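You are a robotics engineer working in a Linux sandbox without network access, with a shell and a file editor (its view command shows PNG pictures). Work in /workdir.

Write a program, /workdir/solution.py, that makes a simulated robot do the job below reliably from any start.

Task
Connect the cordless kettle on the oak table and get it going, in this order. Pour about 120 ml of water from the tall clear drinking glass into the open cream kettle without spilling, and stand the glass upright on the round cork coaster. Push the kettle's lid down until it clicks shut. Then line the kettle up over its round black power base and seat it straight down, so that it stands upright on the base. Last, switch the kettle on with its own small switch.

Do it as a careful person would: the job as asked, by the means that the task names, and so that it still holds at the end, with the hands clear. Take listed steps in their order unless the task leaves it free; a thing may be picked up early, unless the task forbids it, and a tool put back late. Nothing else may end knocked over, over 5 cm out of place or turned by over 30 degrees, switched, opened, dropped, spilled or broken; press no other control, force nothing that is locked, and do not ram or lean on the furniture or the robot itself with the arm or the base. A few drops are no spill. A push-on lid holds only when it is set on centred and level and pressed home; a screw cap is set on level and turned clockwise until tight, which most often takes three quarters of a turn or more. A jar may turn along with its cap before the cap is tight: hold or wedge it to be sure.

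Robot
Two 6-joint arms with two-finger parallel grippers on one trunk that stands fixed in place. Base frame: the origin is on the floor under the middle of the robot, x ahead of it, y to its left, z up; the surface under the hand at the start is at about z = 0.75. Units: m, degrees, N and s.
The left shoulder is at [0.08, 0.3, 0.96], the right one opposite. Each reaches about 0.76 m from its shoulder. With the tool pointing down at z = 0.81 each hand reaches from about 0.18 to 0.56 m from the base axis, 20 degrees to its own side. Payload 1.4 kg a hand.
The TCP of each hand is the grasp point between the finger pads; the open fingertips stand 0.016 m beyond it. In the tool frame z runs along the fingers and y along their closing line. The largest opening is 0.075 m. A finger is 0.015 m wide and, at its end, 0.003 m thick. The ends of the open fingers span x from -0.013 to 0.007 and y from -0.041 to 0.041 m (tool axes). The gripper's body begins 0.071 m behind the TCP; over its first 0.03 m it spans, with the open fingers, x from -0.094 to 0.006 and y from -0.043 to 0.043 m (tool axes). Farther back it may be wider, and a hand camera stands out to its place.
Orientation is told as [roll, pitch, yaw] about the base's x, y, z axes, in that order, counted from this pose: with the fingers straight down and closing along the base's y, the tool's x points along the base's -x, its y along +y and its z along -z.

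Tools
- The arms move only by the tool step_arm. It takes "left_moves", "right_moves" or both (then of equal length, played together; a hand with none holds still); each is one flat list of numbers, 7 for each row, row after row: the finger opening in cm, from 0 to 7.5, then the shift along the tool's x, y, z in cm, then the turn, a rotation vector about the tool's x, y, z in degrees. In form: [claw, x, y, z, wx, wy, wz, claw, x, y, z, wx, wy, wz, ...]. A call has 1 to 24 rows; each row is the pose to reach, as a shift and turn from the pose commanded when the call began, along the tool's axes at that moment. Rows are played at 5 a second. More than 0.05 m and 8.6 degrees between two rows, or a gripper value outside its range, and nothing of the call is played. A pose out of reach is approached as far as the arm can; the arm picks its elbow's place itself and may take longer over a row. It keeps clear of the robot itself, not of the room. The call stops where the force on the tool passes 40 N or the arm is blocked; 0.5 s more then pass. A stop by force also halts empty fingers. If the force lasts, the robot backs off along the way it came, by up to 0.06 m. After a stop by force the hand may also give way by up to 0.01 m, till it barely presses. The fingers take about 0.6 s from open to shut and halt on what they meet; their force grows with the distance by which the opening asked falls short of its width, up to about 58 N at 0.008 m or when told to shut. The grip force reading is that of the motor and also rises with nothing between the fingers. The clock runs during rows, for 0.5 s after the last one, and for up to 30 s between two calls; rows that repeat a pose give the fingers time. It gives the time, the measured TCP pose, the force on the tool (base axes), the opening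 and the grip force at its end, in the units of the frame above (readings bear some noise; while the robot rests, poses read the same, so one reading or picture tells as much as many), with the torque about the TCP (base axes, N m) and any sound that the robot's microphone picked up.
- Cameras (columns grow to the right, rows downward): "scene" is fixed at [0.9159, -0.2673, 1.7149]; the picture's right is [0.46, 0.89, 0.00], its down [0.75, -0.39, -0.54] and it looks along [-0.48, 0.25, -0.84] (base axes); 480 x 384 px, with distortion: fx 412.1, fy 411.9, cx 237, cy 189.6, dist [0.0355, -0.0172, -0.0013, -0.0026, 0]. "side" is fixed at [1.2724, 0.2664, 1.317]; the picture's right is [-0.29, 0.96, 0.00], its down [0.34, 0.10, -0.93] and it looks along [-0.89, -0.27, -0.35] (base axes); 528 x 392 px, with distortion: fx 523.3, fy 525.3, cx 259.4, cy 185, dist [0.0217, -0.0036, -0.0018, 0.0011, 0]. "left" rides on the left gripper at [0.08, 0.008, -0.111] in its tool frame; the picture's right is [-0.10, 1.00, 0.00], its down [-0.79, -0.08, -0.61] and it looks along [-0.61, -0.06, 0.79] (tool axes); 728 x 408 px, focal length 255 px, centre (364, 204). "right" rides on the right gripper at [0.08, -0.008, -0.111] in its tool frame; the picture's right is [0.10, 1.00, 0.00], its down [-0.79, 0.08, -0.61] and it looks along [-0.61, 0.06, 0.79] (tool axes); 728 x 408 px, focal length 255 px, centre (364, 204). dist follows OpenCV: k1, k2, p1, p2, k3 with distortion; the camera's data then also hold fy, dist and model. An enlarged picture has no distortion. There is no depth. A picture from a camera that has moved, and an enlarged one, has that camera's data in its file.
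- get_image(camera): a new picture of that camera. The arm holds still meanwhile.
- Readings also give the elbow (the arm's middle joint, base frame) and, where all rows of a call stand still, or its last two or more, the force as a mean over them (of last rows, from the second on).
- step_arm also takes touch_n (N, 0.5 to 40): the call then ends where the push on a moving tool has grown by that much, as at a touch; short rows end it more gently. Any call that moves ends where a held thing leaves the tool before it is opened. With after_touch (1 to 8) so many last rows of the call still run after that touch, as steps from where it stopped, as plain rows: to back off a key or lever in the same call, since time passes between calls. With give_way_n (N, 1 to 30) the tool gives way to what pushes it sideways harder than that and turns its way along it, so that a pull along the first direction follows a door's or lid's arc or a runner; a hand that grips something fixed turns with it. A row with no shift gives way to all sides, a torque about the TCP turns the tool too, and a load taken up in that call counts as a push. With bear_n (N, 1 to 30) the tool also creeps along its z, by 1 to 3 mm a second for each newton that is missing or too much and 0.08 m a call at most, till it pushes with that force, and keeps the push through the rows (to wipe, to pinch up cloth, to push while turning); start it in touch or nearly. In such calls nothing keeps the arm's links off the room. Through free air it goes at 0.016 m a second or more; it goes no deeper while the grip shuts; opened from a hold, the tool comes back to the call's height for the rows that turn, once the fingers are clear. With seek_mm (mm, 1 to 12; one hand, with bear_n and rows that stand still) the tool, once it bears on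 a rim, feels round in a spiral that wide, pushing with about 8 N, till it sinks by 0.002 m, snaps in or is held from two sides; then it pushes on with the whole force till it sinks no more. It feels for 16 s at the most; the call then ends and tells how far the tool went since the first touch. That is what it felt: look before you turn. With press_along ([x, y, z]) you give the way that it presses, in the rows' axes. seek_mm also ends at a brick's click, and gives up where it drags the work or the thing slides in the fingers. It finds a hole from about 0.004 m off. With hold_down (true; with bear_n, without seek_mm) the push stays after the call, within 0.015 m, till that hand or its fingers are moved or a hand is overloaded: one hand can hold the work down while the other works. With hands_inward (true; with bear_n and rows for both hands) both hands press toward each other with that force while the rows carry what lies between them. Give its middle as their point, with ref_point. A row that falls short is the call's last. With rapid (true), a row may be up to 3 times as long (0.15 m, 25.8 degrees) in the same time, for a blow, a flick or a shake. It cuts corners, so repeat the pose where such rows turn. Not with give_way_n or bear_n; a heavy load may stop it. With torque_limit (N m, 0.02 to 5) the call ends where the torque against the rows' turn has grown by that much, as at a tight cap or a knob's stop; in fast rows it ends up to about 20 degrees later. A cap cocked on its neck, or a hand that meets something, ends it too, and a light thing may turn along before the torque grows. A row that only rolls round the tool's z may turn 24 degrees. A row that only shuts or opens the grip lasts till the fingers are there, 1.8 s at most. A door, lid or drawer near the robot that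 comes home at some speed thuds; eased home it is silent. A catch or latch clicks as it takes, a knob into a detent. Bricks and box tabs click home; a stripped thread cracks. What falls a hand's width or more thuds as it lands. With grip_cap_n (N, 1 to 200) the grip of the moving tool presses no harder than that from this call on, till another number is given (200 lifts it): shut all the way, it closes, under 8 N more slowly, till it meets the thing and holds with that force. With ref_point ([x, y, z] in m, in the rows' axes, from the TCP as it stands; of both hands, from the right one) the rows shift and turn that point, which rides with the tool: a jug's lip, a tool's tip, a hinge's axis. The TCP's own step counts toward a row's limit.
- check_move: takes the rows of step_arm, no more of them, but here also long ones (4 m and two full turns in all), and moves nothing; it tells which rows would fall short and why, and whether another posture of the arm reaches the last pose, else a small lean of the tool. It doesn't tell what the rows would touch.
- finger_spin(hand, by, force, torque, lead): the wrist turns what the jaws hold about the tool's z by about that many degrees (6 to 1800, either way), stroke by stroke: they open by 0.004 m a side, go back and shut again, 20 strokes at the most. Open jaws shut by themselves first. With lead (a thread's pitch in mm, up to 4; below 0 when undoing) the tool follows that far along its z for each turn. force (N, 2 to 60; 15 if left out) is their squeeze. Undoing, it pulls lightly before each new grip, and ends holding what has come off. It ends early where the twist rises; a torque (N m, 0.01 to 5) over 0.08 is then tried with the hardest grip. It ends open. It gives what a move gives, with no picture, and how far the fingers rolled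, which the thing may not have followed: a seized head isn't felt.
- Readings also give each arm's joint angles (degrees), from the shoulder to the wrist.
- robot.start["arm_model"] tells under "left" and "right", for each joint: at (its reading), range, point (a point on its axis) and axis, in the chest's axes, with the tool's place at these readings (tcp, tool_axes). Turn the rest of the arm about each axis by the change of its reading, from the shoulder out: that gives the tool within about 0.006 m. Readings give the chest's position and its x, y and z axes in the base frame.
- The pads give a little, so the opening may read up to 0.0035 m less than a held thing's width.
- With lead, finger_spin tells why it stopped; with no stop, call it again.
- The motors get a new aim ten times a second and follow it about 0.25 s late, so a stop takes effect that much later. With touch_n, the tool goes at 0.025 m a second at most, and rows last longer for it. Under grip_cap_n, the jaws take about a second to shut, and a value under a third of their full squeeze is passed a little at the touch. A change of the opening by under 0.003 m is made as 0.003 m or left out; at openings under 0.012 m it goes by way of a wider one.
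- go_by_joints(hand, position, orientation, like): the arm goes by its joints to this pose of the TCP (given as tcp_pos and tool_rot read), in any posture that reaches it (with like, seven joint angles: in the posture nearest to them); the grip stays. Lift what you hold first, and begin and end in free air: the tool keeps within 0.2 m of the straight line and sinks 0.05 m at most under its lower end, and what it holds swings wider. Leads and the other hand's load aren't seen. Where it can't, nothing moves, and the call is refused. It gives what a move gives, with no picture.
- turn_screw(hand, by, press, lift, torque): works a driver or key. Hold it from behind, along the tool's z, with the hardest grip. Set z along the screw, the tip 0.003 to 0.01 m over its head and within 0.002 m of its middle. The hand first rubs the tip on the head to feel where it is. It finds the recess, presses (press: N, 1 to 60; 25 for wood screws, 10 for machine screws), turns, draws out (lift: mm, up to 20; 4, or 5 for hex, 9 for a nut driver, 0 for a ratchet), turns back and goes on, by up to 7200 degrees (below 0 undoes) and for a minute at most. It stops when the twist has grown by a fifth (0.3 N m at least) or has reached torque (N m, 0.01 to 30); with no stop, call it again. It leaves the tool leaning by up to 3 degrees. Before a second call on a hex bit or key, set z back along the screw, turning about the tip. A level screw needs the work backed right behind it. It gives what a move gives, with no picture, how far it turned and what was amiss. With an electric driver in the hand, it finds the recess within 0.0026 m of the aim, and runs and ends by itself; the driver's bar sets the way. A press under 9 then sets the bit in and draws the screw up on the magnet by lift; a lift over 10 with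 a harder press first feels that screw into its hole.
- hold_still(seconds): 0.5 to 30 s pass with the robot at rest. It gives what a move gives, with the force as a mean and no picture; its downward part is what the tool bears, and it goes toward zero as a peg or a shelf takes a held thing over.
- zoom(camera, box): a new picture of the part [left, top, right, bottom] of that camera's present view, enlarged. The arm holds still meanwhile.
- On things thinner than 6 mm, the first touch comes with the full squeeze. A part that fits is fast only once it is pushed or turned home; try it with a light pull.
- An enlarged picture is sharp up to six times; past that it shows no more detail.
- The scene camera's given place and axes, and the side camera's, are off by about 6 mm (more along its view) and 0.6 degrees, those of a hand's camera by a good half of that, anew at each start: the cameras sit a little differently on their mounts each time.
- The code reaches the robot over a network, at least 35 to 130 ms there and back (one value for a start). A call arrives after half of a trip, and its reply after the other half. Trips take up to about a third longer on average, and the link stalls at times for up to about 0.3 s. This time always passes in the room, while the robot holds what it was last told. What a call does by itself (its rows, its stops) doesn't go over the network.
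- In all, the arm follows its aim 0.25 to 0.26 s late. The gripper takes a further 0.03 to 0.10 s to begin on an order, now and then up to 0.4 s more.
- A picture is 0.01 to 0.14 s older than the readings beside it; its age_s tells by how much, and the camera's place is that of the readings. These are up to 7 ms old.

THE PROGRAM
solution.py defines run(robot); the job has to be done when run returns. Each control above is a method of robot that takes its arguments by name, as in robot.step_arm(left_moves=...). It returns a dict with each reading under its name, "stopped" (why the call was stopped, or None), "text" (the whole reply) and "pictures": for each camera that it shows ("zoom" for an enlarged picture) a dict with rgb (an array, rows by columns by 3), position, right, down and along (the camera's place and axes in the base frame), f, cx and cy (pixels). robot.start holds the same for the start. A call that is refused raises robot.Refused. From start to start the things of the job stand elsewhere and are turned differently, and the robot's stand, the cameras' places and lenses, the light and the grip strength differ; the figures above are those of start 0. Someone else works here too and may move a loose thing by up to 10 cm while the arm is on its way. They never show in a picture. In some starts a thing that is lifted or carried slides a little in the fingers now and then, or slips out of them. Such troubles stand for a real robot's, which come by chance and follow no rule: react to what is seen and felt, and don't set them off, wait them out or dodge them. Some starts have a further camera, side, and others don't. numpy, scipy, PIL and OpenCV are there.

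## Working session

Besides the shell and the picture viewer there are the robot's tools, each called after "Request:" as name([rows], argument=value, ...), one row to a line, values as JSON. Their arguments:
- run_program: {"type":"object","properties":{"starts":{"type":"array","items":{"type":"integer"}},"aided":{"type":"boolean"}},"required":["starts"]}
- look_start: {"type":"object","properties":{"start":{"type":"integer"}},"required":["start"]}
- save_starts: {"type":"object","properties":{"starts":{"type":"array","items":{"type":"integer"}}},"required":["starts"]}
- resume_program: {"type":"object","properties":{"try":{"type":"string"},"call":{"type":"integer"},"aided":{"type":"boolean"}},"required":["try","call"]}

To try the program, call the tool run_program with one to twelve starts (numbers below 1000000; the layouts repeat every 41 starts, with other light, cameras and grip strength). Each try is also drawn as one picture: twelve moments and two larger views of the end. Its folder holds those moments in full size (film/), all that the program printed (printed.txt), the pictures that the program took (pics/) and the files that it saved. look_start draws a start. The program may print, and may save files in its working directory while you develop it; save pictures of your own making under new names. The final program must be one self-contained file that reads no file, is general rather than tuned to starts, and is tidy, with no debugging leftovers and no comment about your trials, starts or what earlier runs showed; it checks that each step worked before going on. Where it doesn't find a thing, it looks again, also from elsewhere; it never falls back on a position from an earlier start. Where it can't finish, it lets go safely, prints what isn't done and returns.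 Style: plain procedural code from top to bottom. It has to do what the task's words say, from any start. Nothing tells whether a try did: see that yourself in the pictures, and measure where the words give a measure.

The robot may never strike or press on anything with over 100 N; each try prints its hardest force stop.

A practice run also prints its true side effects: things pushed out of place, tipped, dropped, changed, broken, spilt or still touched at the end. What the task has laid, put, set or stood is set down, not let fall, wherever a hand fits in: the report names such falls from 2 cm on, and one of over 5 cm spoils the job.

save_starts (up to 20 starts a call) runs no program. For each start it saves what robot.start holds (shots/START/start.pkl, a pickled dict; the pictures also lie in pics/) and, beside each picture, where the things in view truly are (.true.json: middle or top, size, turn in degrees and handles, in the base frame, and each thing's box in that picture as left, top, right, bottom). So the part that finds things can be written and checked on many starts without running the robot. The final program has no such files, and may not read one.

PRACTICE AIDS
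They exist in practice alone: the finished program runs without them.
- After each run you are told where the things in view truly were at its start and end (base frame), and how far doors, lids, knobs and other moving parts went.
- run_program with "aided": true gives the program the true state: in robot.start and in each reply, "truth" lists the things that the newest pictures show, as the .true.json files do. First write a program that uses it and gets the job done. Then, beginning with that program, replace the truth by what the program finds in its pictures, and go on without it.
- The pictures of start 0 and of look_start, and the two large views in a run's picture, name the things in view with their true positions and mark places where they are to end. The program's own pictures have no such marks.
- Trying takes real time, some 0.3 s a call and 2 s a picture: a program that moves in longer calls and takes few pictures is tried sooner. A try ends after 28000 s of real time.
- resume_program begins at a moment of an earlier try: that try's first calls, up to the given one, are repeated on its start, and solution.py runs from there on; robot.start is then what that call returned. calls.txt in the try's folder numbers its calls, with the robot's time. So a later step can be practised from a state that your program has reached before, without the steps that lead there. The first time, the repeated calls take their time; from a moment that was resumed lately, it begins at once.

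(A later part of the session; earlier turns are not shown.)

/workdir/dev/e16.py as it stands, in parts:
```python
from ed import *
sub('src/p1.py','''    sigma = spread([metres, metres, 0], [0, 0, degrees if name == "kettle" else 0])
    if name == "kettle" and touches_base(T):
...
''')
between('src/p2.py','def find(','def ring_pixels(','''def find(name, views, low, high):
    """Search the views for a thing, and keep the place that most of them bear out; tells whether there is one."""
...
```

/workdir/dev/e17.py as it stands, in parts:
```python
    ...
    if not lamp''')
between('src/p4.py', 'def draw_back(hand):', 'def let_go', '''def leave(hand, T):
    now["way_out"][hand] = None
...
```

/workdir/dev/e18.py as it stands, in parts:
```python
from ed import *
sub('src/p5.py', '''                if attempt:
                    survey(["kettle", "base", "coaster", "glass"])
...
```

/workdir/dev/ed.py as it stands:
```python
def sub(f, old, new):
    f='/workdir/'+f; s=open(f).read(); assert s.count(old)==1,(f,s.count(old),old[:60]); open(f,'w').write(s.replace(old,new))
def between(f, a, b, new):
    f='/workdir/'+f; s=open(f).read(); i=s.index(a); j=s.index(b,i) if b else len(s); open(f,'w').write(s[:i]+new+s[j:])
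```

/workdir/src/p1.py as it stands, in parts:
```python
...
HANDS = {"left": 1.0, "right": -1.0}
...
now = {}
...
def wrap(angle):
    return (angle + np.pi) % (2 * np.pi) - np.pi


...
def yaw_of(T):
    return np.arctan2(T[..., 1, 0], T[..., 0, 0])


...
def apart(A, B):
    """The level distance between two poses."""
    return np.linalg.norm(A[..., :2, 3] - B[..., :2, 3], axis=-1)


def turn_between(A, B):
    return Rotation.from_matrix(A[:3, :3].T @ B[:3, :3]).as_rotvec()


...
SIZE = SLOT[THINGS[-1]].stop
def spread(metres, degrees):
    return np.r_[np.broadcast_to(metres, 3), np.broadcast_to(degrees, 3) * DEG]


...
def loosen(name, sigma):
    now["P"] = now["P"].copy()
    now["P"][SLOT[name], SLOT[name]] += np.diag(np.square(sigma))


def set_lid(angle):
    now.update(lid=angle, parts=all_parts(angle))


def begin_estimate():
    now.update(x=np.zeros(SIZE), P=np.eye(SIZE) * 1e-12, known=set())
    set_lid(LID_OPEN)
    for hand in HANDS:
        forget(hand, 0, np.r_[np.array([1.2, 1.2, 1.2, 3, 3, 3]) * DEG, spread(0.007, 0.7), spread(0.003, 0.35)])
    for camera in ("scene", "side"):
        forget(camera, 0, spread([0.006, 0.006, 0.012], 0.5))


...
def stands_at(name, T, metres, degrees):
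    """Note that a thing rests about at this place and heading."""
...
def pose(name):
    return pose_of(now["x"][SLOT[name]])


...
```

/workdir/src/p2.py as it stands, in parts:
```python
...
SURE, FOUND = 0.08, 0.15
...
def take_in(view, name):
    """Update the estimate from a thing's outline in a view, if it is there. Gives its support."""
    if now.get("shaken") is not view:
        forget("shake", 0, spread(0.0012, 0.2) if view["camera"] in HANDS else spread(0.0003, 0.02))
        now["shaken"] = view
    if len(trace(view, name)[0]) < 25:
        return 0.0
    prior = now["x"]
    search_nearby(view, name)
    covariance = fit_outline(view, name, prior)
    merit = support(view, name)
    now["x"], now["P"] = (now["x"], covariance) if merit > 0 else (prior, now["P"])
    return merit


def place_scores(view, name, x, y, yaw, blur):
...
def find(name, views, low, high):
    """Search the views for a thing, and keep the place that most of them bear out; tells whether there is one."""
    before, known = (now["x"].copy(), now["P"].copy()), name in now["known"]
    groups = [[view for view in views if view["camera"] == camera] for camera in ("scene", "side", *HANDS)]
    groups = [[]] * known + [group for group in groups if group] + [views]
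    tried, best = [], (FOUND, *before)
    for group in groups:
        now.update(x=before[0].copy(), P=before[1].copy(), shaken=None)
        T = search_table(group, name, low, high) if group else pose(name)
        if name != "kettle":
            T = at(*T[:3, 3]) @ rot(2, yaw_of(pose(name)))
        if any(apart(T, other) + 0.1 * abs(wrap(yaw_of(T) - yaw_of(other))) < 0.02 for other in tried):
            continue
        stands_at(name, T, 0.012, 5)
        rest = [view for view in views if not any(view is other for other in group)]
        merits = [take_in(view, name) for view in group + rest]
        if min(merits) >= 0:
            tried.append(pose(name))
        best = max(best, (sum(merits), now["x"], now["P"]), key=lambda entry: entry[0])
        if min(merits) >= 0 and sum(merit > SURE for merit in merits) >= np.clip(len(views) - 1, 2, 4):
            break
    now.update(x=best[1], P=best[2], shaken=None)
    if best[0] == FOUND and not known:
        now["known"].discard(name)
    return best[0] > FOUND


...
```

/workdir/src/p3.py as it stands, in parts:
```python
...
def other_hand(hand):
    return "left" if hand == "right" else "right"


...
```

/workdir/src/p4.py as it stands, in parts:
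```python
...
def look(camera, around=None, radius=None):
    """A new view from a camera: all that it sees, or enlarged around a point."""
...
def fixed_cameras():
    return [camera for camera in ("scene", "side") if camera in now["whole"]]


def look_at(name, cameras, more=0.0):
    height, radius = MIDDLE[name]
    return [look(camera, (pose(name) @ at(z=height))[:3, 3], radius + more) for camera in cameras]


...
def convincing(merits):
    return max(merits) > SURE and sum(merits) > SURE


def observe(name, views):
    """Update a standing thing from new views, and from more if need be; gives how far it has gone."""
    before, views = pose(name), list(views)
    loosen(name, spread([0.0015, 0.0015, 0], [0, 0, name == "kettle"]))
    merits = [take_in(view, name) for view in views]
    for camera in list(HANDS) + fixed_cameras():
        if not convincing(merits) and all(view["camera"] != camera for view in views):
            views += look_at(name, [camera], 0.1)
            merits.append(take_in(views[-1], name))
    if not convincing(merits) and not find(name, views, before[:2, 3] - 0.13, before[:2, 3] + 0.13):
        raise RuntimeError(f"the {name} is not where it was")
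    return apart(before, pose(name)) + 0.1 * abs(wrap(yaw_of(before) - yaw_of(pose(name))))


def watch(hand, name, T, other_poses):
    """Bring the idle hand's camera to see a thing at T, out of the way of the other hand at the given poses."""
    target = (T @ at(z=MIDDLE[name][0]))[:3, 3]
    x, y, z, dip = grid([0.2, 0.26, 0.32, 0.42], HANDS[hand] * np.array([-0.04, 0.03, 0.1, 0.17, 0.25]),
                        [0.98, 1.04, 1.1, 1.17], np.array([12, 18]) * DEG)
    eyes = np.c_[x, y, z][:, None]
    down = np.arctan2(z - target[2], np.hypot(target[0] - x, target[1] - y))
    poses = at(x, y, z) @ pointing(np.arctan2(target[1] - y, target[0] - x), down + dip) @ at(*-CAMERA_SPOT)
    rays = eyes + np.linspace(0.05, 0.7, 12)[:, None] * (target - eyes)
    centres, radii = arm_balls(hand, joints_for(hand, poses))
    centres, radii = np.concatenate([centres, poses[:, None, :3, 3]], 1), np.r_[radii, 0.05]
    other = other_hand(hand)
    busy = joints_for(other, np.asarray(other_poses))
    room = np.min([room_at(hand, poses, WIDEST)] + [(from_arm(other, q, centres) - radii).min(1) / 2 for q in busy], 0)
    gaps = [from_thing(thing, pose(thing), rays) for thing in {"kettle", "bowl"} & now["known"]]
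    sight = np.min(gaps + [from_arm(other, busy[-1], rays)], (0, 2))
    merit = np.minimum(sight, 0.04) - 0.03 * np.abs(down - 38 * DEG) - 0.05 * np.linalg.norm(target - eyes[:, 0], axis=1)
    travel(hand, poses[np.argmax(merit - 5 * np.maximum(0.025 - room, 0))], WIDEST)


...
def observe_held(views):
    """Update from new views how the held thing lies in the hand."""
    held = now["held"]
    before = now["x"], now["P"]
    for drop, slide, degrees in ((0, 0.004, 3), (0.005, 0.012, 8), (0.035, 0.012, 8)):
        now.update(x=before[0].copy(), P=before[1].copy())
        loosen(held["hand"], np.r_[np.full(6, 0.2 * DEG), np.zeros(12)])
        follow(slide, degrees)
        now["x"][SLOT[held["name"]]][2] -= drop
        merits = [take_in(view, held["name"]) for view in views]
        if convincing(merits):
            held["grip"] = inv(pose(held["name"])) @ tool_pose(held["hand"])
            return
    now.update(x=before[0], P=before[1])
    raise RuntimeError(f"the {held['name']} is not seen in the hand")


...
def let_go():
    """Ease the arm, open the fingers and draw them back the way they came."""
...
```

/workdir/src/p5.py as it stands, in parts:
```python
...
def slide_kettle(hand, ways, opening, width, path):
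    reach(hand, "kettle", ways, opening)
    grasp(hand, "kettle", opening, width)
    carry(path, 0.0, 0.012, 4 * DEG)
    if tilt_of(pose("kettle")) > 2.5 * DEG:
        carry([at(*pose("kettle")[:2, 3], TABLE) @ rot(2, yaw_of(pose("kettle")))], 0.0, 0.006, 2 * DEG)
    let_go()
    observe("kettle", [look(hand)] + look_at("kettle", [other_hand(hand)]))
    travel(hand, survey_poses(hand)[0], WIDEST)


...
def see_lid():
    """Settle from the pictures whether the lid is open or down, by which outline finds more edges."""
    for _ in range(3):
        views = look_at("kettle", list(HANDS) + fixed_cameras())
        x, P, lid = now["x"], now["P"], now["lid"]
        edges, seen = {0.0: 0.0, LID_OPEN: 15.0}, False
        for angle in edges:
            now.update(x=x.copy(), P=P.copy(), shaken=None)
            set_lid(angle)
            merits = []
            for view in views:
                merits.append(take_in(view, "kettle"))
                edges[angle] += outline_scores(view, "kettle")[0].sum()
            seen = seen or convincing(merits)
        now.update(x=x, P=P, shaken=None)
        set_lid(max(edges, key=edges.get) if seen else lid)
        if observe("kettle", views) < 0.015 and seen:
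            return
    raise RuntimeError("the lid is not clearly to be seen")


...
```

```bash
cd /workdir; for s in 35 2; do echo == $s; awk '/dev drop/{f=1} f' runs/030_start$s/trace.txt | grep -E "RAISED|!!|find kettle|find base|grasp|let_go|carry" | cut -c1-200 | head -24; done
```

```text
== 35
#114 144s carry RAISED RuntimeError('dev drop') 
#117 149s let_go 
#128 156s find kettle True si:0.04 ri:0.35 ri:0.34 le:0.25 sc:0.00 sc:0.03 si:0.14 si:0.06 est [0.483 0.151 0.767] y-167 t14.4 | true err [-15.  -2.] foot 0.747 y-166 t14.0 age 0
#128 156s find base True si:-0.44 le:0.27 ri:0.40 ri:0.00 sc:0.00 sc:0.25 si:0.00 si:-0.44 est [0.426 0.245 0.75 ] y0 t0.0 | true err [-14.  -1.] foot 0.750 y99 t0.0 age 0
#138 188s grasp left kettle grip [123.   1. 108.] down 59.8 roll -0.1 w 0.0227
#139 191s carry W 0.0 lag 27mm est [0.456 0.09  0.76 ] y-169 t8.4 | true err [-17.  -3.] foot 0.741 y-168 t10.0 age 0
#140 194s carry W 0.0 lag 14mm est [0.46  0.095 0.765] y-171 t4.5 | true err [-15.   0.] foot 0.754 y-171 t6.0 age 0
#143 198s let_go 
#161 218s grasp left kettle grip [ 73.  -3. 136.] down 51.3 roll 0.6 w 0.0202
#162 221s carry W 11.3 lag 74mm est [0.465 0.095 0.8  ] y-175 t0.4 | true err [-18.  -2.] foot 0.792 y-175 t3.0 age 0
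#165 224s carry W 11.3 lag 57mm est [0.416 0.248 0.798] y-136 t1.2 | true err [-14.   1.] foot 0.797 y-136 t1.0 age 0
#170 227s carry W 11.3 lag 55mm est [0.424 0.244 0.807] y-135 t0.4 | true err [-14.  -2.] foot 0.807 y-135 t1.0 age 0
#175 232s carry W 0.0 lag 7mm est [0.421 0.242 0.763] y-135 t1.2 | true err [-16.  -2.] foot 0.766 y-135 t0.0 age 0
#179 232s find base False ri:0.32 le:0.01 sc:0.28 si:-0.55 le:-0.03 ri:0.32 sc:0.28 si:-0.55 est [0.426 0.244 0.75 ] y0 t0.0 | true err [-14.  -2.] foot 0.750 y99 t0.0 age 0
#179 232s observe RAISED RuntimeError('the base is not where it was') le:-0.03 ri:0.32 sc:0.28 si:-0.55 sc:0.28 le:0.02 ri:0.30 si:-0.55 si:-0.21 le:0.00 ri:-0.73 sc:0.00 le:-0.03 ri:0.32 sc:0.28 si:-
#182 239s let_go 
#193 247s find kettle True si:-0.04 le:0.35 ri:0.35 ri:0.00 sc:0.00 sc:0.31 si:0.00 si:-0.04 est [0.425 0.243 0.766] y-135 t0.0 | true err [-14.  -3.] foot 0.766 y-135 t0.0 age 0
#193 247s find base True si:-0.56 le:0.23 ri:0.30 ri:0.37 sc:0.00 sc:0.34 si:0.00 si:-0.56 est [0.427 0.243 0.75 ] y0 t0.0 | true err [-13.  -3.] foot 0.750 y99 t0.0 age 0
#202 284s !!  ['heard: click']
== 2
#77 98s carry RAISED RuntimeError('dev drop') 
#80 103s let_go 
#91 110s find kettle True si:0.12 le:0.19 ri:0.35 ri:0.37 sc:0.09 sc:-0.02 si:0.09 si:0.12 est [0.444 0.111 0.765] y160 t12.8 | true err [-0. -0.] foot 0.742 y160 t13.0 age 0
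#91 110s find base True le:0.30 ri:0.42 ri:0.00 sc:0.00 sc:0.27 si:0.00 si:0.33 est [0.372 0.208 0.75 ] y0 t0.0 | true err [0. 1.] foot 0.750 y-6 t0.0 age 0
#101 151s grasp left kettle grip [119.   1. 110.] down 29.7 roll -0.2 w 0.0223
#102 154s carry W 0.0 lag 12mm est [0.534 0.103 0.748] y158 t0.6 | true err [2. 4.] foot 0.750 y156 t0.0 age 0
#105 158s let_go 
#118 172s grasp left kettle grip [117.   0. 112.] down 29.3 roll -0.0 w 0.0218
#119 177s carry W 0.0 lag 13mm est [0.493 0.034 0.748] y98 t1.1 | true err [-34. -23.] foot 0.749 y120 t3.0 age 0
#122 181s let_go 
#126 181s find kettle True le:-0.27 ri:-0.06 sc:-0.14 si:-0.04 sc:0.10 le:0.21 ri:0.42 si:0.12 est [0.542 0.062 0.75 ] y122 t0.0 | true err [ 0. -0.] foot 0.750 y121 t0.0 age 0
#137 198s grasp left kettle grip [121.  -1. 108.] down 45.2 roll 0.2 w 0.0227
#138 201s carry W 0.0 lag 24mm est [0.517 0.037 0.75 ] y99 t3.6 | true err [-8. -3.] foot 0.750 y103 t2.0 age 0
#139 203s carry W 0.0 lag 5mm est [0.52  0.042 0.747] y100 t1.7 | true err [-5. -0.] foot 0.750 y103 t0.0 age 0
#142 207s let_go 
#155 222s grasp left kettle grip [123.   1. 105.] down 30.5 roll -0.6 w 0.0227
#156 223s carry W 0.0 lag 32mm est [0.517 0.036 0.75 ] y99 t2.9 | true err [-8. -2.] foot 0.748 y101 t2.0 age 0
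#157 225s carry W 0.0 lag 8mm est [0.517 0.039 0.748] y98 t1.1 | true err [-5. -1.] foot 0.750 y102 t0.0 age 0
#160 230s let_go 
#179 251s grasp left kettle grip [ 77.   0. 134.] down 51.9 roll -0.8 w 0.0201
#180 254s carry W 11.3 lag 78mm est [0.522 0.035 0.783] y101 t0.6 | true err [-1. -1.] foot 0.777 y102 t1.0 age 0
#183 254s !! stopped in row 11 (left hand): the held thing left the tool; the commanded pose is now the measured one []
#184 260s carry RAISED RuntimeError('the left arm stopped: stopped in row 11 (left hand): the held thing left the tool; the commanded pose is now the measured one') 
#187 264s let_go 
```

```bash
cd /workdir; grep -E "find|observe" runs/030_start35/trace.txt | cut -c1-190 | head -12; cat dev/show.py; cd dev; python show.py 700 30:35:base,kettle:14,15,178
```

```text
#17 14s find kettle True sc:0.27 sc:0.28 le:0.29 ri:0.20 ri:0.22 si:0.34 si:0.32 est [0.561 0.023 0.75 ] y-171 t0.0 | true err [3. 2.] foot 0.750 y-171 t0.0 age 0
#17 14s find base True si:-0.42 le:0.32 ri:0.42 ri:0.46 sc:0.00 sc:0.27 si:0.00 si:-0.42 est [0.443 0.248 0.75 ] y0 t0.0 | true err [3. 2.] foot 0.750 y99 t0.0 age 0
#17 14s find coaster True sc:0.50 sc:0.49 le:0.41 ri:0.48 ri:0.36 si:0.28 si:0.00 est [ 0.585 -0.235  0.75 ] y-0 t0.0 | true err [ 0. -1.] foot 0.750 y73 t0.0 age 0
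#17 14s find bowl True sc:0.52 sc:0.49 le:0.16 ri:0.58 ri:0.55 si:0.06 si:0.00 est [ 0.432 -0.31   0.75 ] y-0 t0.0 | true err [ 2. -0.] foot 0.750 y90 t0.0 age 0
#17 14s find glass True si:0.14 le:-0.04 ri:-0.01 ri:0.38 sc:0.41 sc:0.25 si:0.19 si:0.13 est [ 0.404 -0.14   0.75 ] y-0 t0.0 | true err [-2.  0.] foot 0.750 y-165 t0.0 age 0
#21 14s observe kettle 0mm le:0.32 ri:0.35 sc:0.28 si:0.34 est [0.56  0.023 0.75 ] y-172 t0.0 | true err [2. 2.] foot 0.750 y-171 t0.0 age 0
#23 36s observe kettle 1mm le:0.35 est [0.56  0.023 0.75 ] y-171 t0.0 | true err [2. 2.] foot 0.750 y-171 t0.0 age 0
#25 38s observe kettle 1mm le:0.36 est [0.56  0.024 0.75 ] y-172 t0.0 | true err [2. 3.] foot 0.750 y-171 t0.0 age 0
#27 40s observe kettle 2mm le:0.35 est [0.561 0.025 0.75 ] y-172 t0.0 | true err [3. 4.] foot 0.750 y-171 t0.0 age 0
#35 47s observe kettle 2mm le:0.29 ri:0.33 sc:0.21 si:0.24 est [0.56  0.023 0.75 ] y-172 t0.0 | true err [2. 2.] foot 0.750 y-172 t0.0 age 0
#37 51s observe kettle 1mm le:0.26 est [0.559 0.023 0.75 ] y-172 t0.0 | true err [1. 2.] foot 0.750 y-172 t0.0 age 0
#40 54s observe kettle 1mm le:0.35 est [0.559 0.023 0.75 ] y-172 t0.0 | true err [1. 3.] foot 0.750 y-172 t0.0 age 0
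from lib import *
def restore(log,i,after=True):
    l=log[i]; now['reply']=l['reply']; begin_estimate(); st=l['state']
    now.update(x=st['x'].copy(),P=st['P'].copy(),known=set(st['known']),held=st.get('held'),shaken=None); set_lid(st['lid']); return view_of(l)
def shot(log,i,names,w=480,fit=True,plain=False):
    v=restore(log,i); m=[take_in(v,n) if fit else support(v,n) for n in names if n in now['known']]
    im=bgr(v) if plain else draw(v,[n for n in names if n in now['known']]); im=cv2.resize(im,None,fx=w/im.shape[1],fy=w/im.shape[1],interpolation=cv2.INTER_AREA)
    cv2.putText(im,'#%d %s %s'%(i,v['camera'],np.round(m,2)),(4,14),0,0.5,(0,255,255),1); return im
if __name__=='__main__':
    ims=[]
    for a in sys.argv[2:]:
        r,s,names,calls=a.split(':'); log=load(int(r),s)
        ims+=[shot(log,int(i),[n for n in names.split(',') if n],int(sys.argv[1]),plain=not names) for i in calls.split(',')]
    mont(ims,'../v/a.jpg')
```

View /workdir/v/a.jpg

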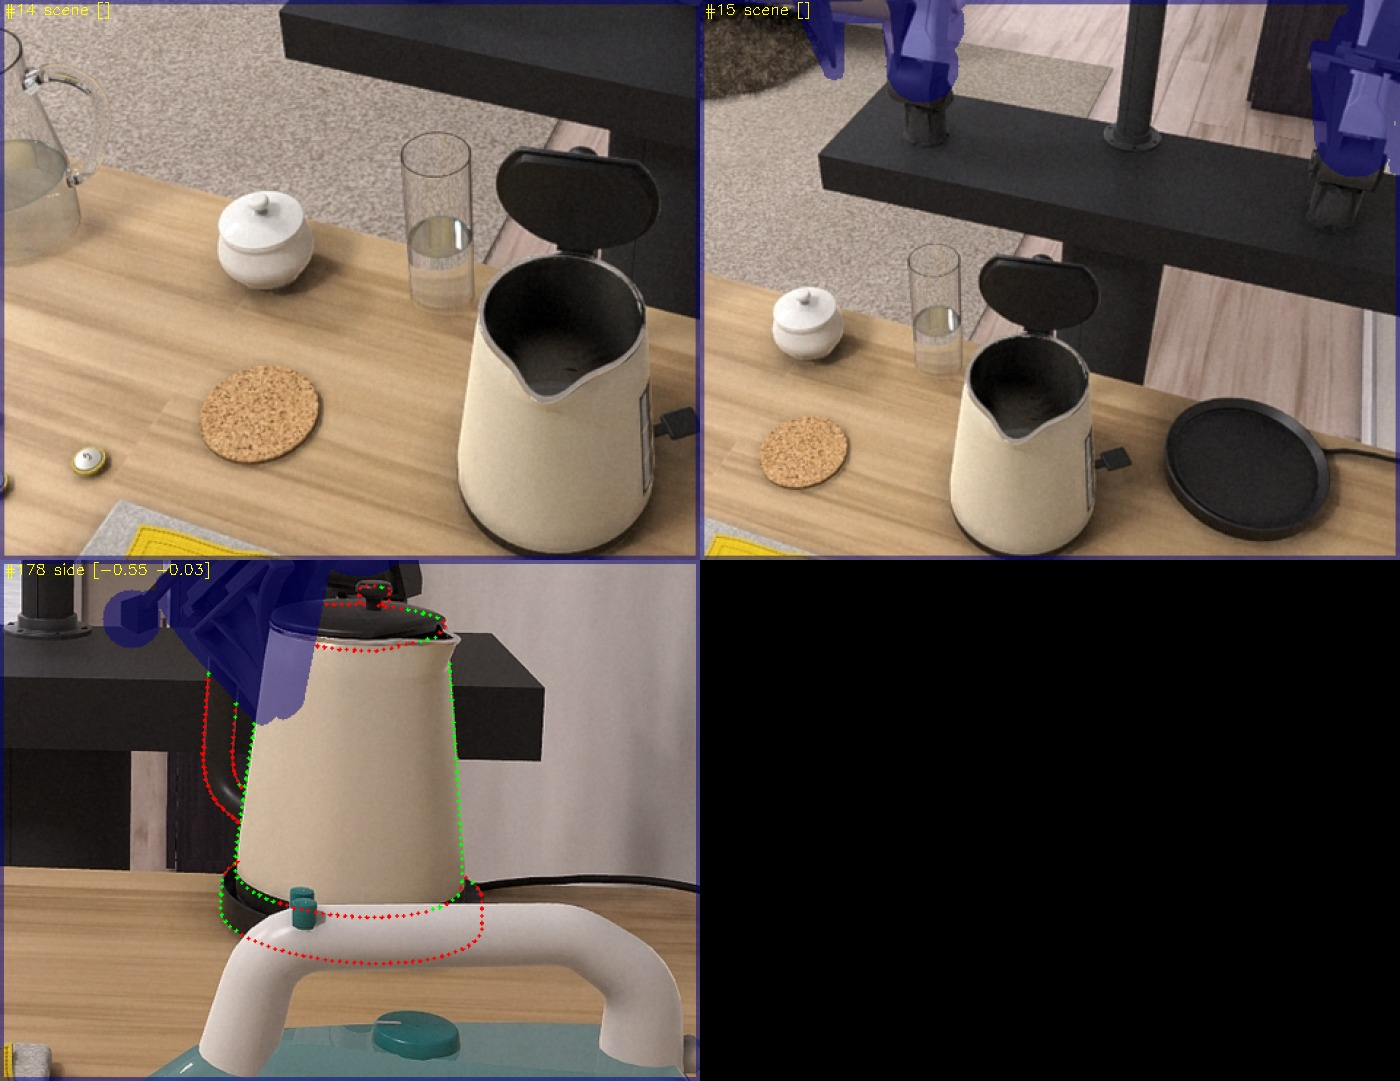

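```bash
cd /workdir; grep -E "find|observe" runs/030_start35/trace.txt | cut -c1-170 | sed -n 13,48p | awk '{print}' | sed 's/foot.*//'
```

```text
#42 56s observe kettle 2mm le:0.39 est [0.56  0.025 0.75 ] y-172 t0.0 | true err [1. 4.] 
#44 58s observe kettle 1mm le:0.38 est [0.56  0.025 0.75 ] y-172 t0.0 | true err [2. 5.] 
#55 71s find kettle True le:0.24 ri:0.40 sc:0.16 si:0.07 est [0.508 0.031 0.75 ] y114 t0.0 | true err [-8. -1.] 
#55 71s observe kettle 64mm le:0.24 ri:0.40 sc:0.16 si:0.07 est [0.508 0.031 0.75 ] y114 t0.0 | true err [-8. -1.] 
#58 79s observe kettle 2mm le:0.10 est [0.507 0.031 0.75 ] y114 t0.0 | true err [-9. -1.] 
#60 80s observe kettle 1mm le:0.18 est [0.506 0.03  0.75 ] y113 t0.0 | true err [-9. -2.] 
#62 82s observe kettle 0mm le:0.26 est [0.506 0.03  0.75 ] y113 t0.0 | true err [-9. -2.] 
#64 84s observe kettle 0mm le:0.26 est [0.506 0.03  0.75 ] y113 t0.0 | true err [-9. -2.] 
#72 93s observe kettle 34mm le:0.25 ri:0.39 est [0.498 0.03  0.75 ] y107 t0.0 | true err [-13.  -2.] 
#75 98s observe kettle 1mm le:0.12 est [0.497 0.03  0.75 ] y107 t0.0 | true err [-14.  -2.] 
#77 100s observe kettle 0mm le:0.28 est [0.497 0.03  0.75 ] y107 t0.0 | true err [-14.  -2.] 
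#79 102s observe kettle 0mm le:0.24 est [0.497 0.029 0.75 ] y107 t0.0 | true err [-13.  -3.] 
#81 104s observe kettle 0mm le:0.28 est [0.498 0.029 0.75 ] y107 t0.0 | true err [-13.  -2.] 
#89 112s observe kettle 28mm le:0.25 ri:0.40 est [0.494 0.03  0.75 ] y104 t0.0 | true err [-16.  -3.] 
#92 119s observe base 0mm ri:0.34 est [0.426 0.244 0.75 ] y0 t0.0 | true err [-14.  -2.] 
#94 121s observe kettle 2mm le:0.13 est [0.493 0.029 0.75 ] y104 t0.0 | true err [-16.  -3.] 
#97 123s observe kettle 1mm le:0.01 ri:0.25 est [0.494 0.029 0.75 ] y104 t0.0 | true err [-16.  -3.] 
#100 125s observe kettle 2mm le:-0.00 ri:0.22 est [0.495 0.03  0.75 ] y104 t0.0 | true err [-15.  -3.] 
#102 128s observe kettle 1mm le:0.13 est [0.494 0.029 0.75 ] y104 t0.0 | true err [-15.  -3.] 
#109 136s observe_held le:0.15 ri:0.25 grip [ 80.   2. 134.] down 52.3 roll -1.1 w 0.0198 est [0.493 0.027 0.778] y105 t1.4 | true err [-15.  -3.] 
#128 156s find kettle True si:0.04 ri:0.35 ri:0.34 le:0.25 sc:0.00 sc:0.03 si:0.14 si:0.06 est [0.483 0.151 0.767] y-167 t14.4 | true err [-15.  -2.] 
#128 156s find base True si:-0.44 le:0.27 ri:0.40 ri:0.00 sc:0.00 sc:0.25 si:0.00 si:-0.44 est [0.426 0.245 0.75 ] y0 t0.0 | true err [-14.  -1.] 
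#128 156s find coaster True le:0.57 ri:0.45 ri:0.42 sc:0.46 sc:0.50 si:0.26 si:0.36 est [ 0.57  -0.236  0.75 ] y0 t0.0 | true err [-15.  -2.] 
#128 156s find glass True si:0.06 le:-0.06 ri:0.10 ri:0.38 sc:0.40 sc:0.26 si:0.08 si:0.06 est [ 0.387 -0.143  0.75 ] y-0 t0.0 | true err [-19.  -3.] 
#130 180s observe kettle 1mm le:0.35 est [0.482 0.151 0.767] y-166 t14.4 | true err [-16.  -2.] 
#132 182s observe kettle 0mm le:0.29 est [0.482 0.151 0.767] y-166 t14.4 | true err [-16.  -2.] 
#134 184s observe kettle 2mm le:0.29 est [0.482 0.153 0.767] y-166 t14.5 | true err [-15.  -0.] 
#136 186s observe kettle 1mm le:0.22 est [0.482 0.153 0.767] y-166 t14.5 | true err [-15.   0.] 
#145 198s observe kettle 11mm le:0.29 ri:0.34 est [0.456 0.095 0.762] y-175 t10.3 | true err [-15.  -2.] 
#149 205s observe base 1mm ri:0.24 est [0.425 0.245 0.75 ] y0 t0.0 | true err [-15.  -1.] 
#151 207s observe kettle 0mm le:0.23 est [0.456 0.095 0.762] y-175 t10.3 | true err [-15.  -2.] 
#153 209s observe kettle 1mm le:0.24 est [0.456 0.095 0.762] y-175 t10.3 | true err [-15.  -2.] 
#155 211s observe kettle 2mm le:0.21 est [0.457 0.096 0.762] y-175 t10.3 | true err [-14.  -1.] 
#157 213s observe kettle 1mm le:0.26 est [0.457 0.097 0.761] y-175 t10.3 | true err [-14.  -0.] 
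#164 221s observe_held le:0.34 ri:0.36 grip [ 79.  -2. 135.] down 48.8 roll 1.0 w 0.0202 est [0.464 0.096 0.796] y-175 t2.4 | true err [-15.  -0.] 
#169 224s observe_held le:0.35 ri:0.35 sc:0.29 si:0.09 grip [ 79.  -2. 134.] down 48.3 roll 0.9 w 0.0202 est [0.416 0.245 0.799] y-136 t1.4 | true err [-14.  -1.] 
```

```bash
cd /workdir; sed -n '/^#44 /,/^#104 /p' runs/030_start35/trace.txt | grep -vE "learn_trim" | cut -c1-190; cd dev; python show.py 700 30:35:kettle:52,53,54,55,71,72
```

```text
#44 58s observe kettle 1mm le:0.38 est [0.56  0.025 0.75 ] y-172 t0.0 | true err [2. 5.] foot 0.750 y-172 t0.0 age 0
#46 60s grasp left kettle grip [121.   1. 109.] down 30.1 roll -0.1 w 0.0224
#48 67s carry W 0.0 lag 6mm est [0.477 0.022 0.75 ] y95 t0.8 | true err [-27.  -8.] foot 0.750 y114 t0.0 age 0
#51 71s let_go 
#55 71s find kettle True le:0.24 ri:0.40 sc:0.16 si:0.07 est [0.508 0.031 0.75 ] y114 t0.0 | true err [-8. -1.] foot 0.750 y114 t0.0 age 0
#55 71s observe kettle 64mm le:0.24 ri:0.40 sc:0.16 si:0.07 est [0.508 0.031 0.75 ] y114 t0.0 | true err [-8. -1.] foot 0.750 y114 t0.0 age 0
#58 79s observe kettle 2mm le:0.10 est [0.507 0.031 0.75 ] y114 t0.0 | true err [-9. -1.] foot 0.750 y114 t0.0 age 0
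#60 80s observe kettle 1mm le:0.18 est [0.506 0.03  0.75 ] y113 t0.0 | true err [-9. -2.] foot 0.750 y114 t0.0 age 0
#62 82s observe kettle 0mm le:0.26 est [0.506 0.03  0.75 ] y113 t0.0 | true err [-9. -2.] foot 0.750 y114 t0.0 age 0
#64 84s observe kettle 0mm le:0.26 est [0.506 0.03  0.75 ] y113 t0.0 | true err [-9. -2.] foot 0.750 y114 t0.0 age 0
#66 87s grasp left kettle grip [123.   1. 105.] down 45.8 roll 0.0 w 0.0227
#67 89s carry W 0.0 lag 6mm est [0.481 0.027 0.747] y97 t2.0 | true err [-23.  -6.] foot 0.750 y107 t0.0 age 0
#70 93s let_go 
#72 93s observe kettle 34mm le:0.25 ri:0.39 est [0.498 0.03  0.75 ] y107 t0.0 | true err [-13.  -2.] foot 0.750 y107 t0.0 age 0
#75 98s observe kettle 1mm le:0.12 est [0.497 0.03  0.75 ] y107 t0.0 | true err [-14.  -2.] foot 0.750 y107 t0.0 age 0
#77 100s observe kettle 0mm le:0.28 est [0.497 0.03  0.75 ] y107 t0.0 | true err [-14.  -2.] foot 0.750 y107 t0.0 age 0
#79 102s observe kettle 0mm le:0.24 est [0.497 0.029 0.75 ] y107 t0.0 | true err [-13.  -3.] foot 0.750 y107 t0.0 age 0
#81 104s observe kettle 0mm le:0.28 est [0.498 0.029 0.75 ] y107 t0.0 | true err [-13.  -2.] foot 0.750 y107 t0.0 age 0
#83 106s grasp left kettle grip [121.  -0. 107.] down 45.2 roll 0.2 w 0.0227
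#84 108s carry W 0.0 lag 8mm est [0.478 0.027 0.747] y97 t2.1 | true err [-25.  -7.] foot 0.750 y105 t0.0 age 0
#87 112s let_go 
#89 112s observe kettle 28mm le:0.25 ri:0.40 est [0.494 0.03  0.75 ] y104 t0.0 | true err [-16.  -3.] foot 0.750 y105 t0.0 age 0
#92 119s observe base 0mm ri:0.34 est [0.426 0.244 0.75 ] y0 t0.0 | true err [-14.  -2.] foot 0.750 y99 t0.0 age 0
#94 121s observe kettle 2mm le:0.13 est [0.493 0.029 0.75 ] y104 t0.0 | true err [-16.  -3.] foot 0.750 y105 t0.0 age 0
#97 123s observe kettle 1mm le:0.01 ri:0.25 est [0.494 0.029 0.75 ] y104 t0.0 | true err [-16.  -3.] foot 0.750 y105 t0.0 age 0
#100 125s observe kettle 2mm le:-0.00 ri:0.22 est [0.495 0.03  0.75 ] y104 t0.0 | true err [-15.  -3.] foot 0.750 y105 t0.0 age 0
#102 128s observe kettle 1mm le:0.13 est [0.494 0.029 0.75 ] y104 t0.0 | true err [-15.  -3.] foot 0.750 y105 t0.0 age 0
#106 133s grasp left kettle grip [ 78.   2. 134.] down 52.2 roll -1.1 w 0.0202
#107 136s carry W 11.3 lag 79mm est [0.493 0.028 0.78 ] y104 t1.2 | true err [-15.  -2.] foot 0.772 y105 t2.0 age 0
#109 136s observe_held le:0.15 ri:0.25 grip [ 80.   2. 134.] down 52.3 roll -1.1 w 0.0198 est [0.493 0.027 0.778] y105 t1.4 | true err [-15.  -3.] foot 0.772 y105 t2.0 age 0
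#114 144s carry RAISED RuntimeError('dev drop') 
#117 149s let_go 
#128 156s find kettle True si:0.04 ri:0.35 ri:0.34 le:0.25 sc:0.00 sc:0.03 si:0.14 si:0.06 est [0.483 0.151 0.767] y-167 t14.4 | true err [-15.  -2.] foot 0.747 y-166 t14.0 age 0
#128 156s find base True si:-0.44 le:0.27 ri:0.40 ri:0.00 sc:0.00 sc:0.25 si:0.00 si:-0.44 est [0.426 0.245 0.75 ] y0 t0.0 | true err [-14.  -1.] foot 0.750 y99 t0.0 age 0
#128 156s find coaster True le:0.57 ri:0.45 ri:0.42 sc:0.46 sc:0.50 si:0.26 si:0.36 est [ 0.57  -0.236  0.75 ] y0 t0.0 | true err [-15.  -2.] foot 0.750 y73 t0.0 age 0
#128 156s find glass True si:0.06 le:-0.06 ri:0.10 ri:0.38 sc:0.40 sc:0.26 si:0.08 si:0.06 est [ 0.387 -0.143  0.75 ] y-0 t0.0 | true err [-19.  -3.] foot 0.750 y-165 t0.0 age 0
#130 180s observe kettle 1mm le:0.35 est [0.482 0.151 0.767] y-166 t14.4 | true err [-16.  -2.] foot 0.747 y-166 t14.0 age 0
#132 182s observe kettle 0mm le:0.29 est [0.482 0.151 0.767] y-166 t14.4 | true err [-16.  -2.] foot 0.747 y-166 t14.0 age 0
#134 184s observe kettle 2mm le:0.29 est [0.482 0.153 0.767] y-166 t14.5 | true err [-15.  -0.] foot 0.747 y-166 t14.0 age 0
#136 186s observe kettle 1mm le:0.22 est [0.482 0.153 0.767] y-166 t14.5 | true err [-15.   0.] foot 0.747 y-166 t14.0 age 0
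#138 188s grasp left kettle grip [123.   1. 108.] down 59.8 roll -0.1 w 0.0227
#139 191s carry W 0.0 lag 27mm est [0.456 0.09  0.76 ] y-169 t8.4 | true err [-17.  -3.] foot 0.741 y-168 t10.0 age 0
#140 194s carry W 0.0 lag 14mm est [0.46  0.095 0.765] y-171 t4.5 | true err [-15.   0.] foot 0.754 y-171 t6.0 age 0
#143 198s let_go 
#145 198s observe kettle 11mm le:0.29 ri:0.34 est [0.456 0.095 0.762] y-175 t10.3 | true err [-15.  -2.] foot 0.744 y-175 t10.0 age 0
#149 205s observe base 1mm ri:0.24 est [0.425 0.245 0.75 ] y0 t0.0 | true err [-15.  -1.] foot 0.750 y99 t0.0 age 0
#151 207s observe kettle 0mm le:0.23 est [0.456 0.095 0.762] y-175 t10.3 | true err [-15.  -2.] foot 0.744 y-175 t10.0 age 0
#153 209s observe kettle 1mm le:0.24 est [0.456 0.095 0.762] y-175 t10.3 | true err [-15.  -2.] foot 0.744 y-175 t10.0 age 0
#155 211s observe kettle 2mm le:0.21 est [0.457 0.096 0.762] y-175 t10.3 | true err [-14.  -1.] foot 0.744 y-175 t10.0 age 0
#157 213s observe kettle 1mm le:0.26 est [0.457 0.097 0.761] y-175 t10.3 | true err [-14.  -0.] foot 0.744 y-175 t10.0 age 0
#161 218s grasp left kettle grip [ 73.  -3. 136.] down 51.3 roll 0.6 w 0.0202
#162 221s carry W 11.3 lag 74mm est [0.465 0.095 0.8  ] y-175 t0.4 | true err [-18.  -2.] foot 0.792 y-175 t3.0 age 0
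#164 221s observe_held le:0.34 ri:0.36 grip [ 79.  -2. 135.] down 48.8 roll 1.0 w 0.0202 est [0.464 0.096 0.796] y-175 t2.4 | true err [-15.  -0.] foot 0.792 y-175 t3.0 age 0
#165 224s carry W 11.3 lag 57mm est [0.416 0.248 0.798] y-136 t1.2 | true err [-14.   1.] foot 0.797 y-136 t1.0 age 0
#169 224s observe_held le:0.35 ri:0.35 sc:0.29 si:0.09 grip [ 79.  -2. 134.] down 48.3 roll 0.9 w 0.0202 est [0.416 0.245 0.799] y-136 t1.4 | true err [-14.  -1.] foot 0.797 y-136 t1.0 age 0
#169 224s observe base 1mm le:0.00 ri:0.38 sc:0.30 si:-0.51 est [0.426 0.244 0.75 ] y0 t0.0 | true err [-14.  -2.] foot 0.750 y99 t0.0 age 0
#170 227s carry W 11.3 lag 55mm est [0.424 0.244 0.807] y-135 t0.4 | true err [-14.  -2.] foot 0.807 y-135 t1.0 age 0
#174 227s observe_held le:0.34 ri:0.34 sc:0.27 si:0.09 grip [ 80.  -2. 134.] down 48.3 roll 0.9 w 0.0202 est [0.423 0.244 0.807] y-135 t0.4 | true err [-14.  -2.] foot 0.807 y-135 t1.0 age 0
#174 227s observe base 0mm le:0.00 ri:0.36 sc:0.27 si:-0.50 est [0.426 0.244 0.75 ] y0 t0.0 | true err [-14.  -2.] foot 0.750 y99 t0.0 age 0
#175 232s carry W 0.0 lag 7mm est [0.421 0.242 0.763] y-135 t1.2 | true err [-16.  -2.] foot 0.766 y-135 t0.0 age 0
#179 232s observe_held le:0.46 ri:0.51 sc:0.41 si:-0.04 grip [ 81.  -1. 134.] down 48.8 roll 1.0 w 0.0202 est [0.424 0.243 0.765] y-135 t0.5 | true err [-14.  -2.] foot 0.766 y-135 t0.0 age 
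#179 232s find base False ri:0.32 le:0.01 sc:0.28 si:-0.55 le:-0.03 ri:0.32 sc:0.28 si:-0.55 est [0.426 0.244 0.75 ] y0 t0.0 | true err [-14.  -2.] foot 0.750 y99 t0.0 age 0
#179 232s observe RAISED RuntimeError('the base is not where it was') le:-0.03 ri:0.32 sc:0.28 si:-0.55 sc:0.28 le:0.02 ri:0.30 si:-0.55 si:-0.21 le:0.00 ri:-0.73 sc:0.00 le:-0.03 ri:0.32 sc
#182 239s let_go 
#193 247s find kettle True si:-0.04 le:0.35 ri:0.35 ri:0.00 sc:0.00 sc:0.31 si:0.00 si:-0.04 est [0.425 0.243 0.766] y-135 t0.0 | true err [-14.  -3.] foot 0.766 y-135 t0.0 age 0
#193 247s find base True si:-0.56 le:0.23 ri:0.30 ri:0.37 sc:0.00 sc:0.34 si:0.00 si:-0.56 est [0.427 0.243 0.75 ] y0 t0.0 | true err [-13.  -3.] foot 0.750 y99 t0.0 age 0
#193 247s find coaster True le:0.56 ri:0.50 ri:0.35 sc:0.48 sc:0.49 si:0.35 si:0.47 est [ 0.567 -0.238  0.75 ] y-0 t0.0 | true err [-18.  -4.] foot 0.750 y73 t0.0 age 0
#193 247s find glass True si:0.05 le:-0.07 ri:0.07 ri:0.41 sc:0.40 sc:0.28 si:0.20 si:0.07 est [ 0.388 -0.143  0.75 ] y-0 t0.0 | true err [-18.  -3.] foot 0.750 y-165 t0.0 age 0
#195 279s observe kettle 2mm le:0.35 est [0.422 0.243 0.765] y-134 t0.2 | true err [-17.  -2.] foot 0.766 y-135 t0.0 age 0
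#197 281s observe kettle 0mm le:0.35 est [0.422 0.243 0.765] y-134 t0.2 | true err [-17.  -3.] foot 0.766 y-135 t0.0 age 0
#199 283s observe kettle 2mm le:0.28 est [0.422 0.242 0.765] y-135 t0.3 | true err [-17.  -3.] foot 0.766 y-135 t0.0 age 0
#201 284s lamp_is_lit False
#202 284s !!  ['heard: click']
#202 286s press_until_click True
#204 288s lamp_is_lit True
```

View /workdir/v/a.jpg

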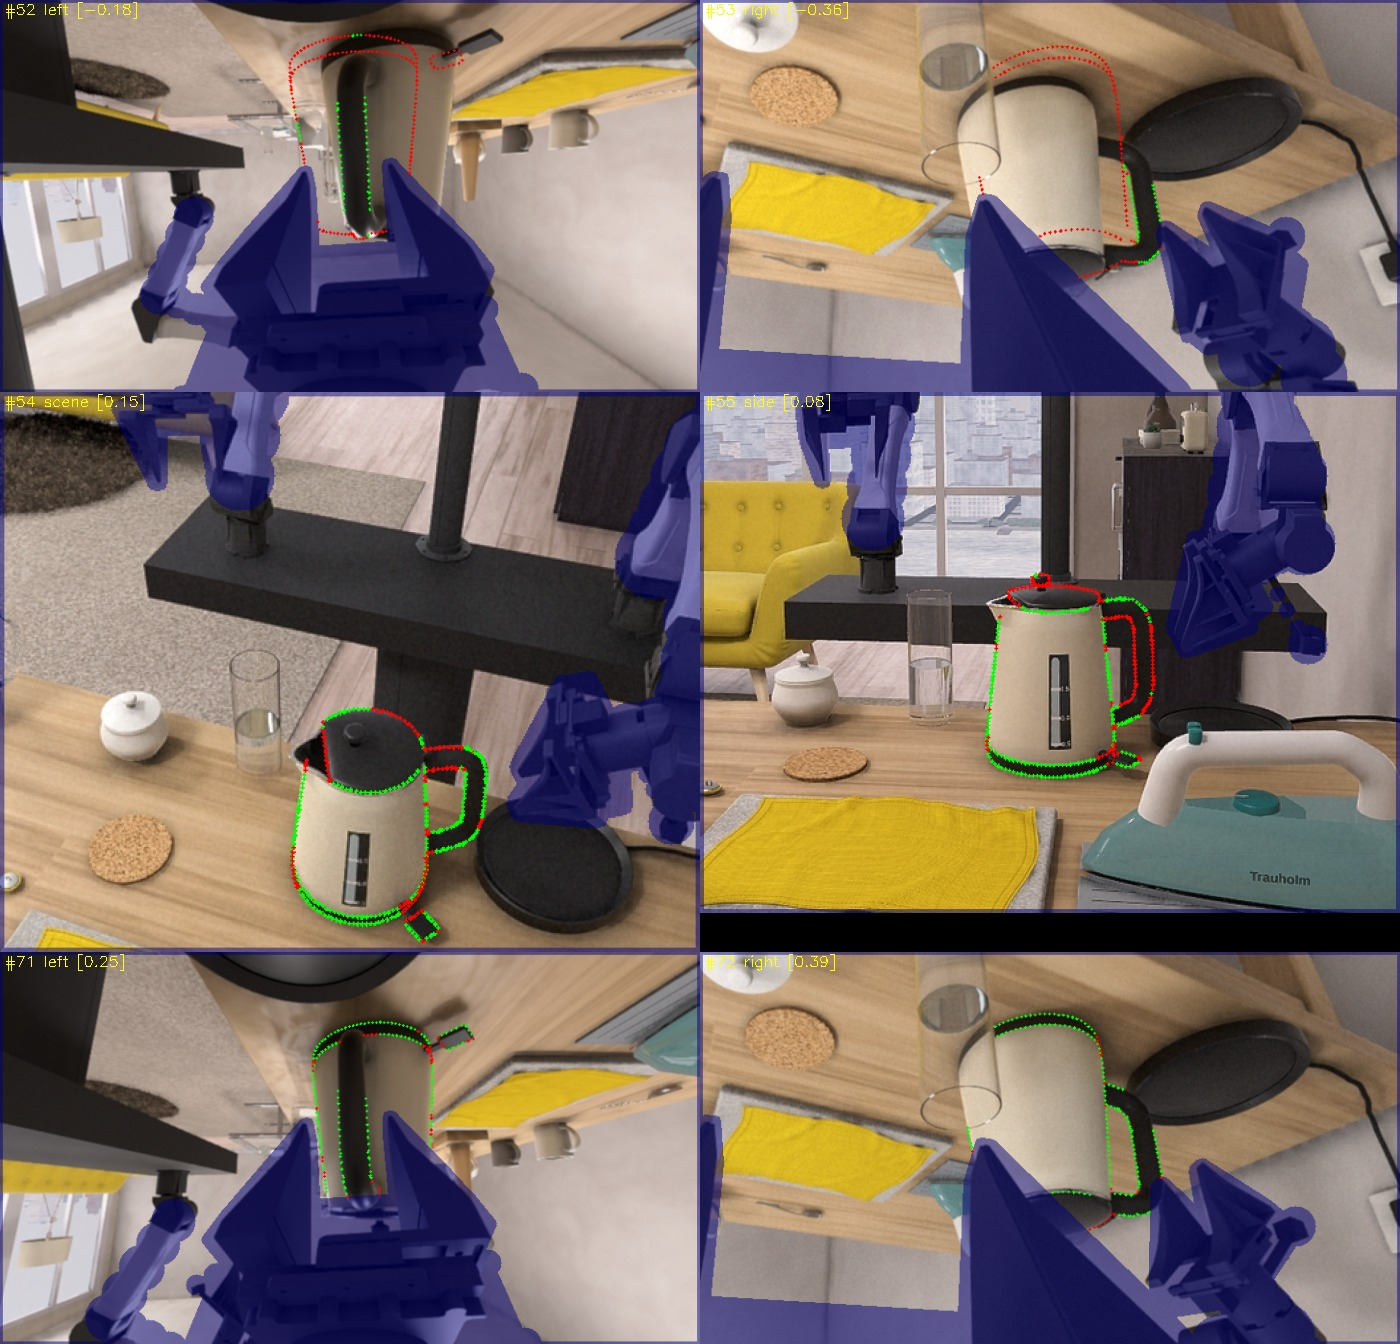

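```bash
cd /workdir/dev; cat > e19.py <<'EOF'
from ed import *
between('src/p4.py', 'def observe(name, views):', 'def watch(', '''def observe(name, views):
    """Update a standing thing from new views, and from more if need be; gives how far it has gone."""
    before, views = pose(name), list(views)
    loosen(name, spread([0.0015, 0.0015, 0], [0, 0, name == "kettle"]))
    kept = snapshot()
    merits = [take_in(view, name) for view in views]
    for camera in list(HANDS) + fixed_cameras():
        if not convincing(merits) and all(view["camera"] != camera for view in views):
            views += look_at(name, [camera], 0.1)
            merits.append(take_in(views[-1], name))
    if convincing(merits) and unlike(before, pose(name)) > 0.015:
        # The thing has moved, so its old place must not be used to correct the cameras.
        T = pose(name)
        restore(kept)
        stands_at(name, T, 0.012, 5)
        merits = [take_in(view, name) for view in views]
    if not convincing(merits):
        restore(kept)
        if not find(name, views, before[:2, 3] - 0.13, before[:2, 3] + 0.13):
            raise RuntimeError(f"the {name} is not where it was")
    return unlike(before, pose(name))


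''')
sub('src/p1.py', '''def turn_between(A, B):''', '''def unlike(A, B):
    """How much two upright poses differ in place and heading, as a length."""
    return apart(A, B) + 0.1 * abs(wrap(yaw_of(A) - yaw_of(B)))


def turn_between(A, B):''')
sub('src/p1.py', '''def set_lid(angle):''', '''def snapshot():
    return now["x"].copy(), now["P"].copy()


def restore(kept):
    now.update(x=kept[0].copy(), P=kept[1].copy(), shaken=None)


def set_lid(angle):''')
sub('src/p1.py', '''P=np.eye(SIZE) * 1e-12, known=set())''', '''P=np.eye(SIZE) * 1e-12, known=set(), shaken=None)''')
sub('src/p2.py', '''now.get("shaken") is not view''', '''now["shaken"] is not view''')
sub('src/p2.py', '''    before, known = (now["x"].copy(), now["P"].copy()), name in now["known"]''', '''    before, known = snapshot(), name in now["known"]''')
sub('src/p2.py', '''    tried, best = [], (FOUND, *before)
    for group in groups:
        now.update(x=before[0].copy(), P=before[1].copy(), shaken=None)
''', '''    tried, best = [], (FOUND, before)
    for group in groups:
        restore(before)
''')
sub('src/p2.py', '''any(apart(T, other) + 0.1 * abs(wrap(yaw_of(T) - yaw_of(other))) < 0.02 for other in tried)''', '''any(unlike(T, other) < 0.02 for other in tried)''')
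sub('src/p2.py', '''(sum(merits), now["x"], now["P"]), key''', '''(sum(merits), snapshot()), key''')
sub('src/p2.py', '''    now.update(x=best[1], P=best[2], shaken=None)
''', '''    restore(best[1])
''')
sub('src/p2.py', '''    now["x"], now["P"] = (now["x"], covariance) if merit > 0 else (prior, now["P"])
    return merit
''', '''    now["x"], now["P"] = (now["x"], covariance) if merit > 0 else (prior, now["P"])
    # The side camera looks across other things on the table, so what it does not see counts for little.
    return max(merit, -0.05) if view["camera"] == "side" else merit
''')
sub('src/p4.py', '''    before = now["x"], now["P"]
    for drop, slide, degrees in ((0, 0.004, 3), (0.005, 0.012, 8), (0.035, 0.012, 8)):
        now.update(x=before[0].copy(), P=before[1].copy())
''', '''    kept = snapshot()
    for drop, slide, degrees in ((0, 0.004, 3), (0.005, 0.012, 8), (0.035, 0.012, 8)):
''')
sub('src/p4.py', '''            return
    now.update(x=before[0], P=before[1])
''', '''            return
        restore(kept)
''')
sub('src/p5.py', '''        x, P, lid = now["x"], now["P"], now["lid"]
''', '''        kept, lid = snapshot(), now["lid"]
''')
sub('src/p5.py', '''            now.update(x=x.copy(), P=P.copy(), shaken=None)
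            set_lid(angle)''', '''            set_lid(angle)''')
sub('src/p5.py', '''            seen = seen or convincing(merits)
        now.update(x=x, P=P, shaken=None)
''', '''            seen = seen or convincing(merits)
            restore(kept)
''')
sub('src/p5.py', '''    let_go()
    observe("kettle", [look(hand)] + look_at("kettle", [other_hand(hand)]))
''', '''    let_go()
    loosen("kettle", spread([0.01, 0.01, 0], [0, 0, 6]))
    observe("kettle", [look(hand)] + look_at("kettle", [other_hand(hand)]))
''')
EOF
python e19.py; grep -n "restore" show.py *.py | grep -v "^e1" | head; cd ..; awk 'length>120{print FILENAME": "FNR": "length}' src/p*.py
```

```text
show.py:2:def restore(log,i,after=True):
show.py:6:    v=restore(log,i); m=[take_in(v,n) if fit else support(v,n) for n in names if n in now['known']]
lv.py:6:    v=restore(log,i); m=take_in(v,'glass'); G=pose('glass'); eye=camera_pose(v)[:3,3]; c=(G@at(z=H*0.45))[:3,3]
lvset.py:15:        v=restore(log,i); m=take_in(v,'glass')
show.py:2:def restore(log,i,after=True):
show.py:6:    v=restore(log,i); m=[take_in(v,n) if fit else support(v,n) for n in names if n in now['known']]
tj.py:2:from show import restore
tj.py:11:    log=load(17,s); print([(i,np.round(water_level(restore(log,i),0.02,0.13),3)) for i in I])
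to.py:14:    restore(log,j); base=now['x'].copy(),now['P'].copy()
tp.py:4:    run,s,i=map(int,a.split(':')); log=load(run,s); v=restore(log,i)
src/p4.py: 105: 121
src/p5.py: 355: 123
```

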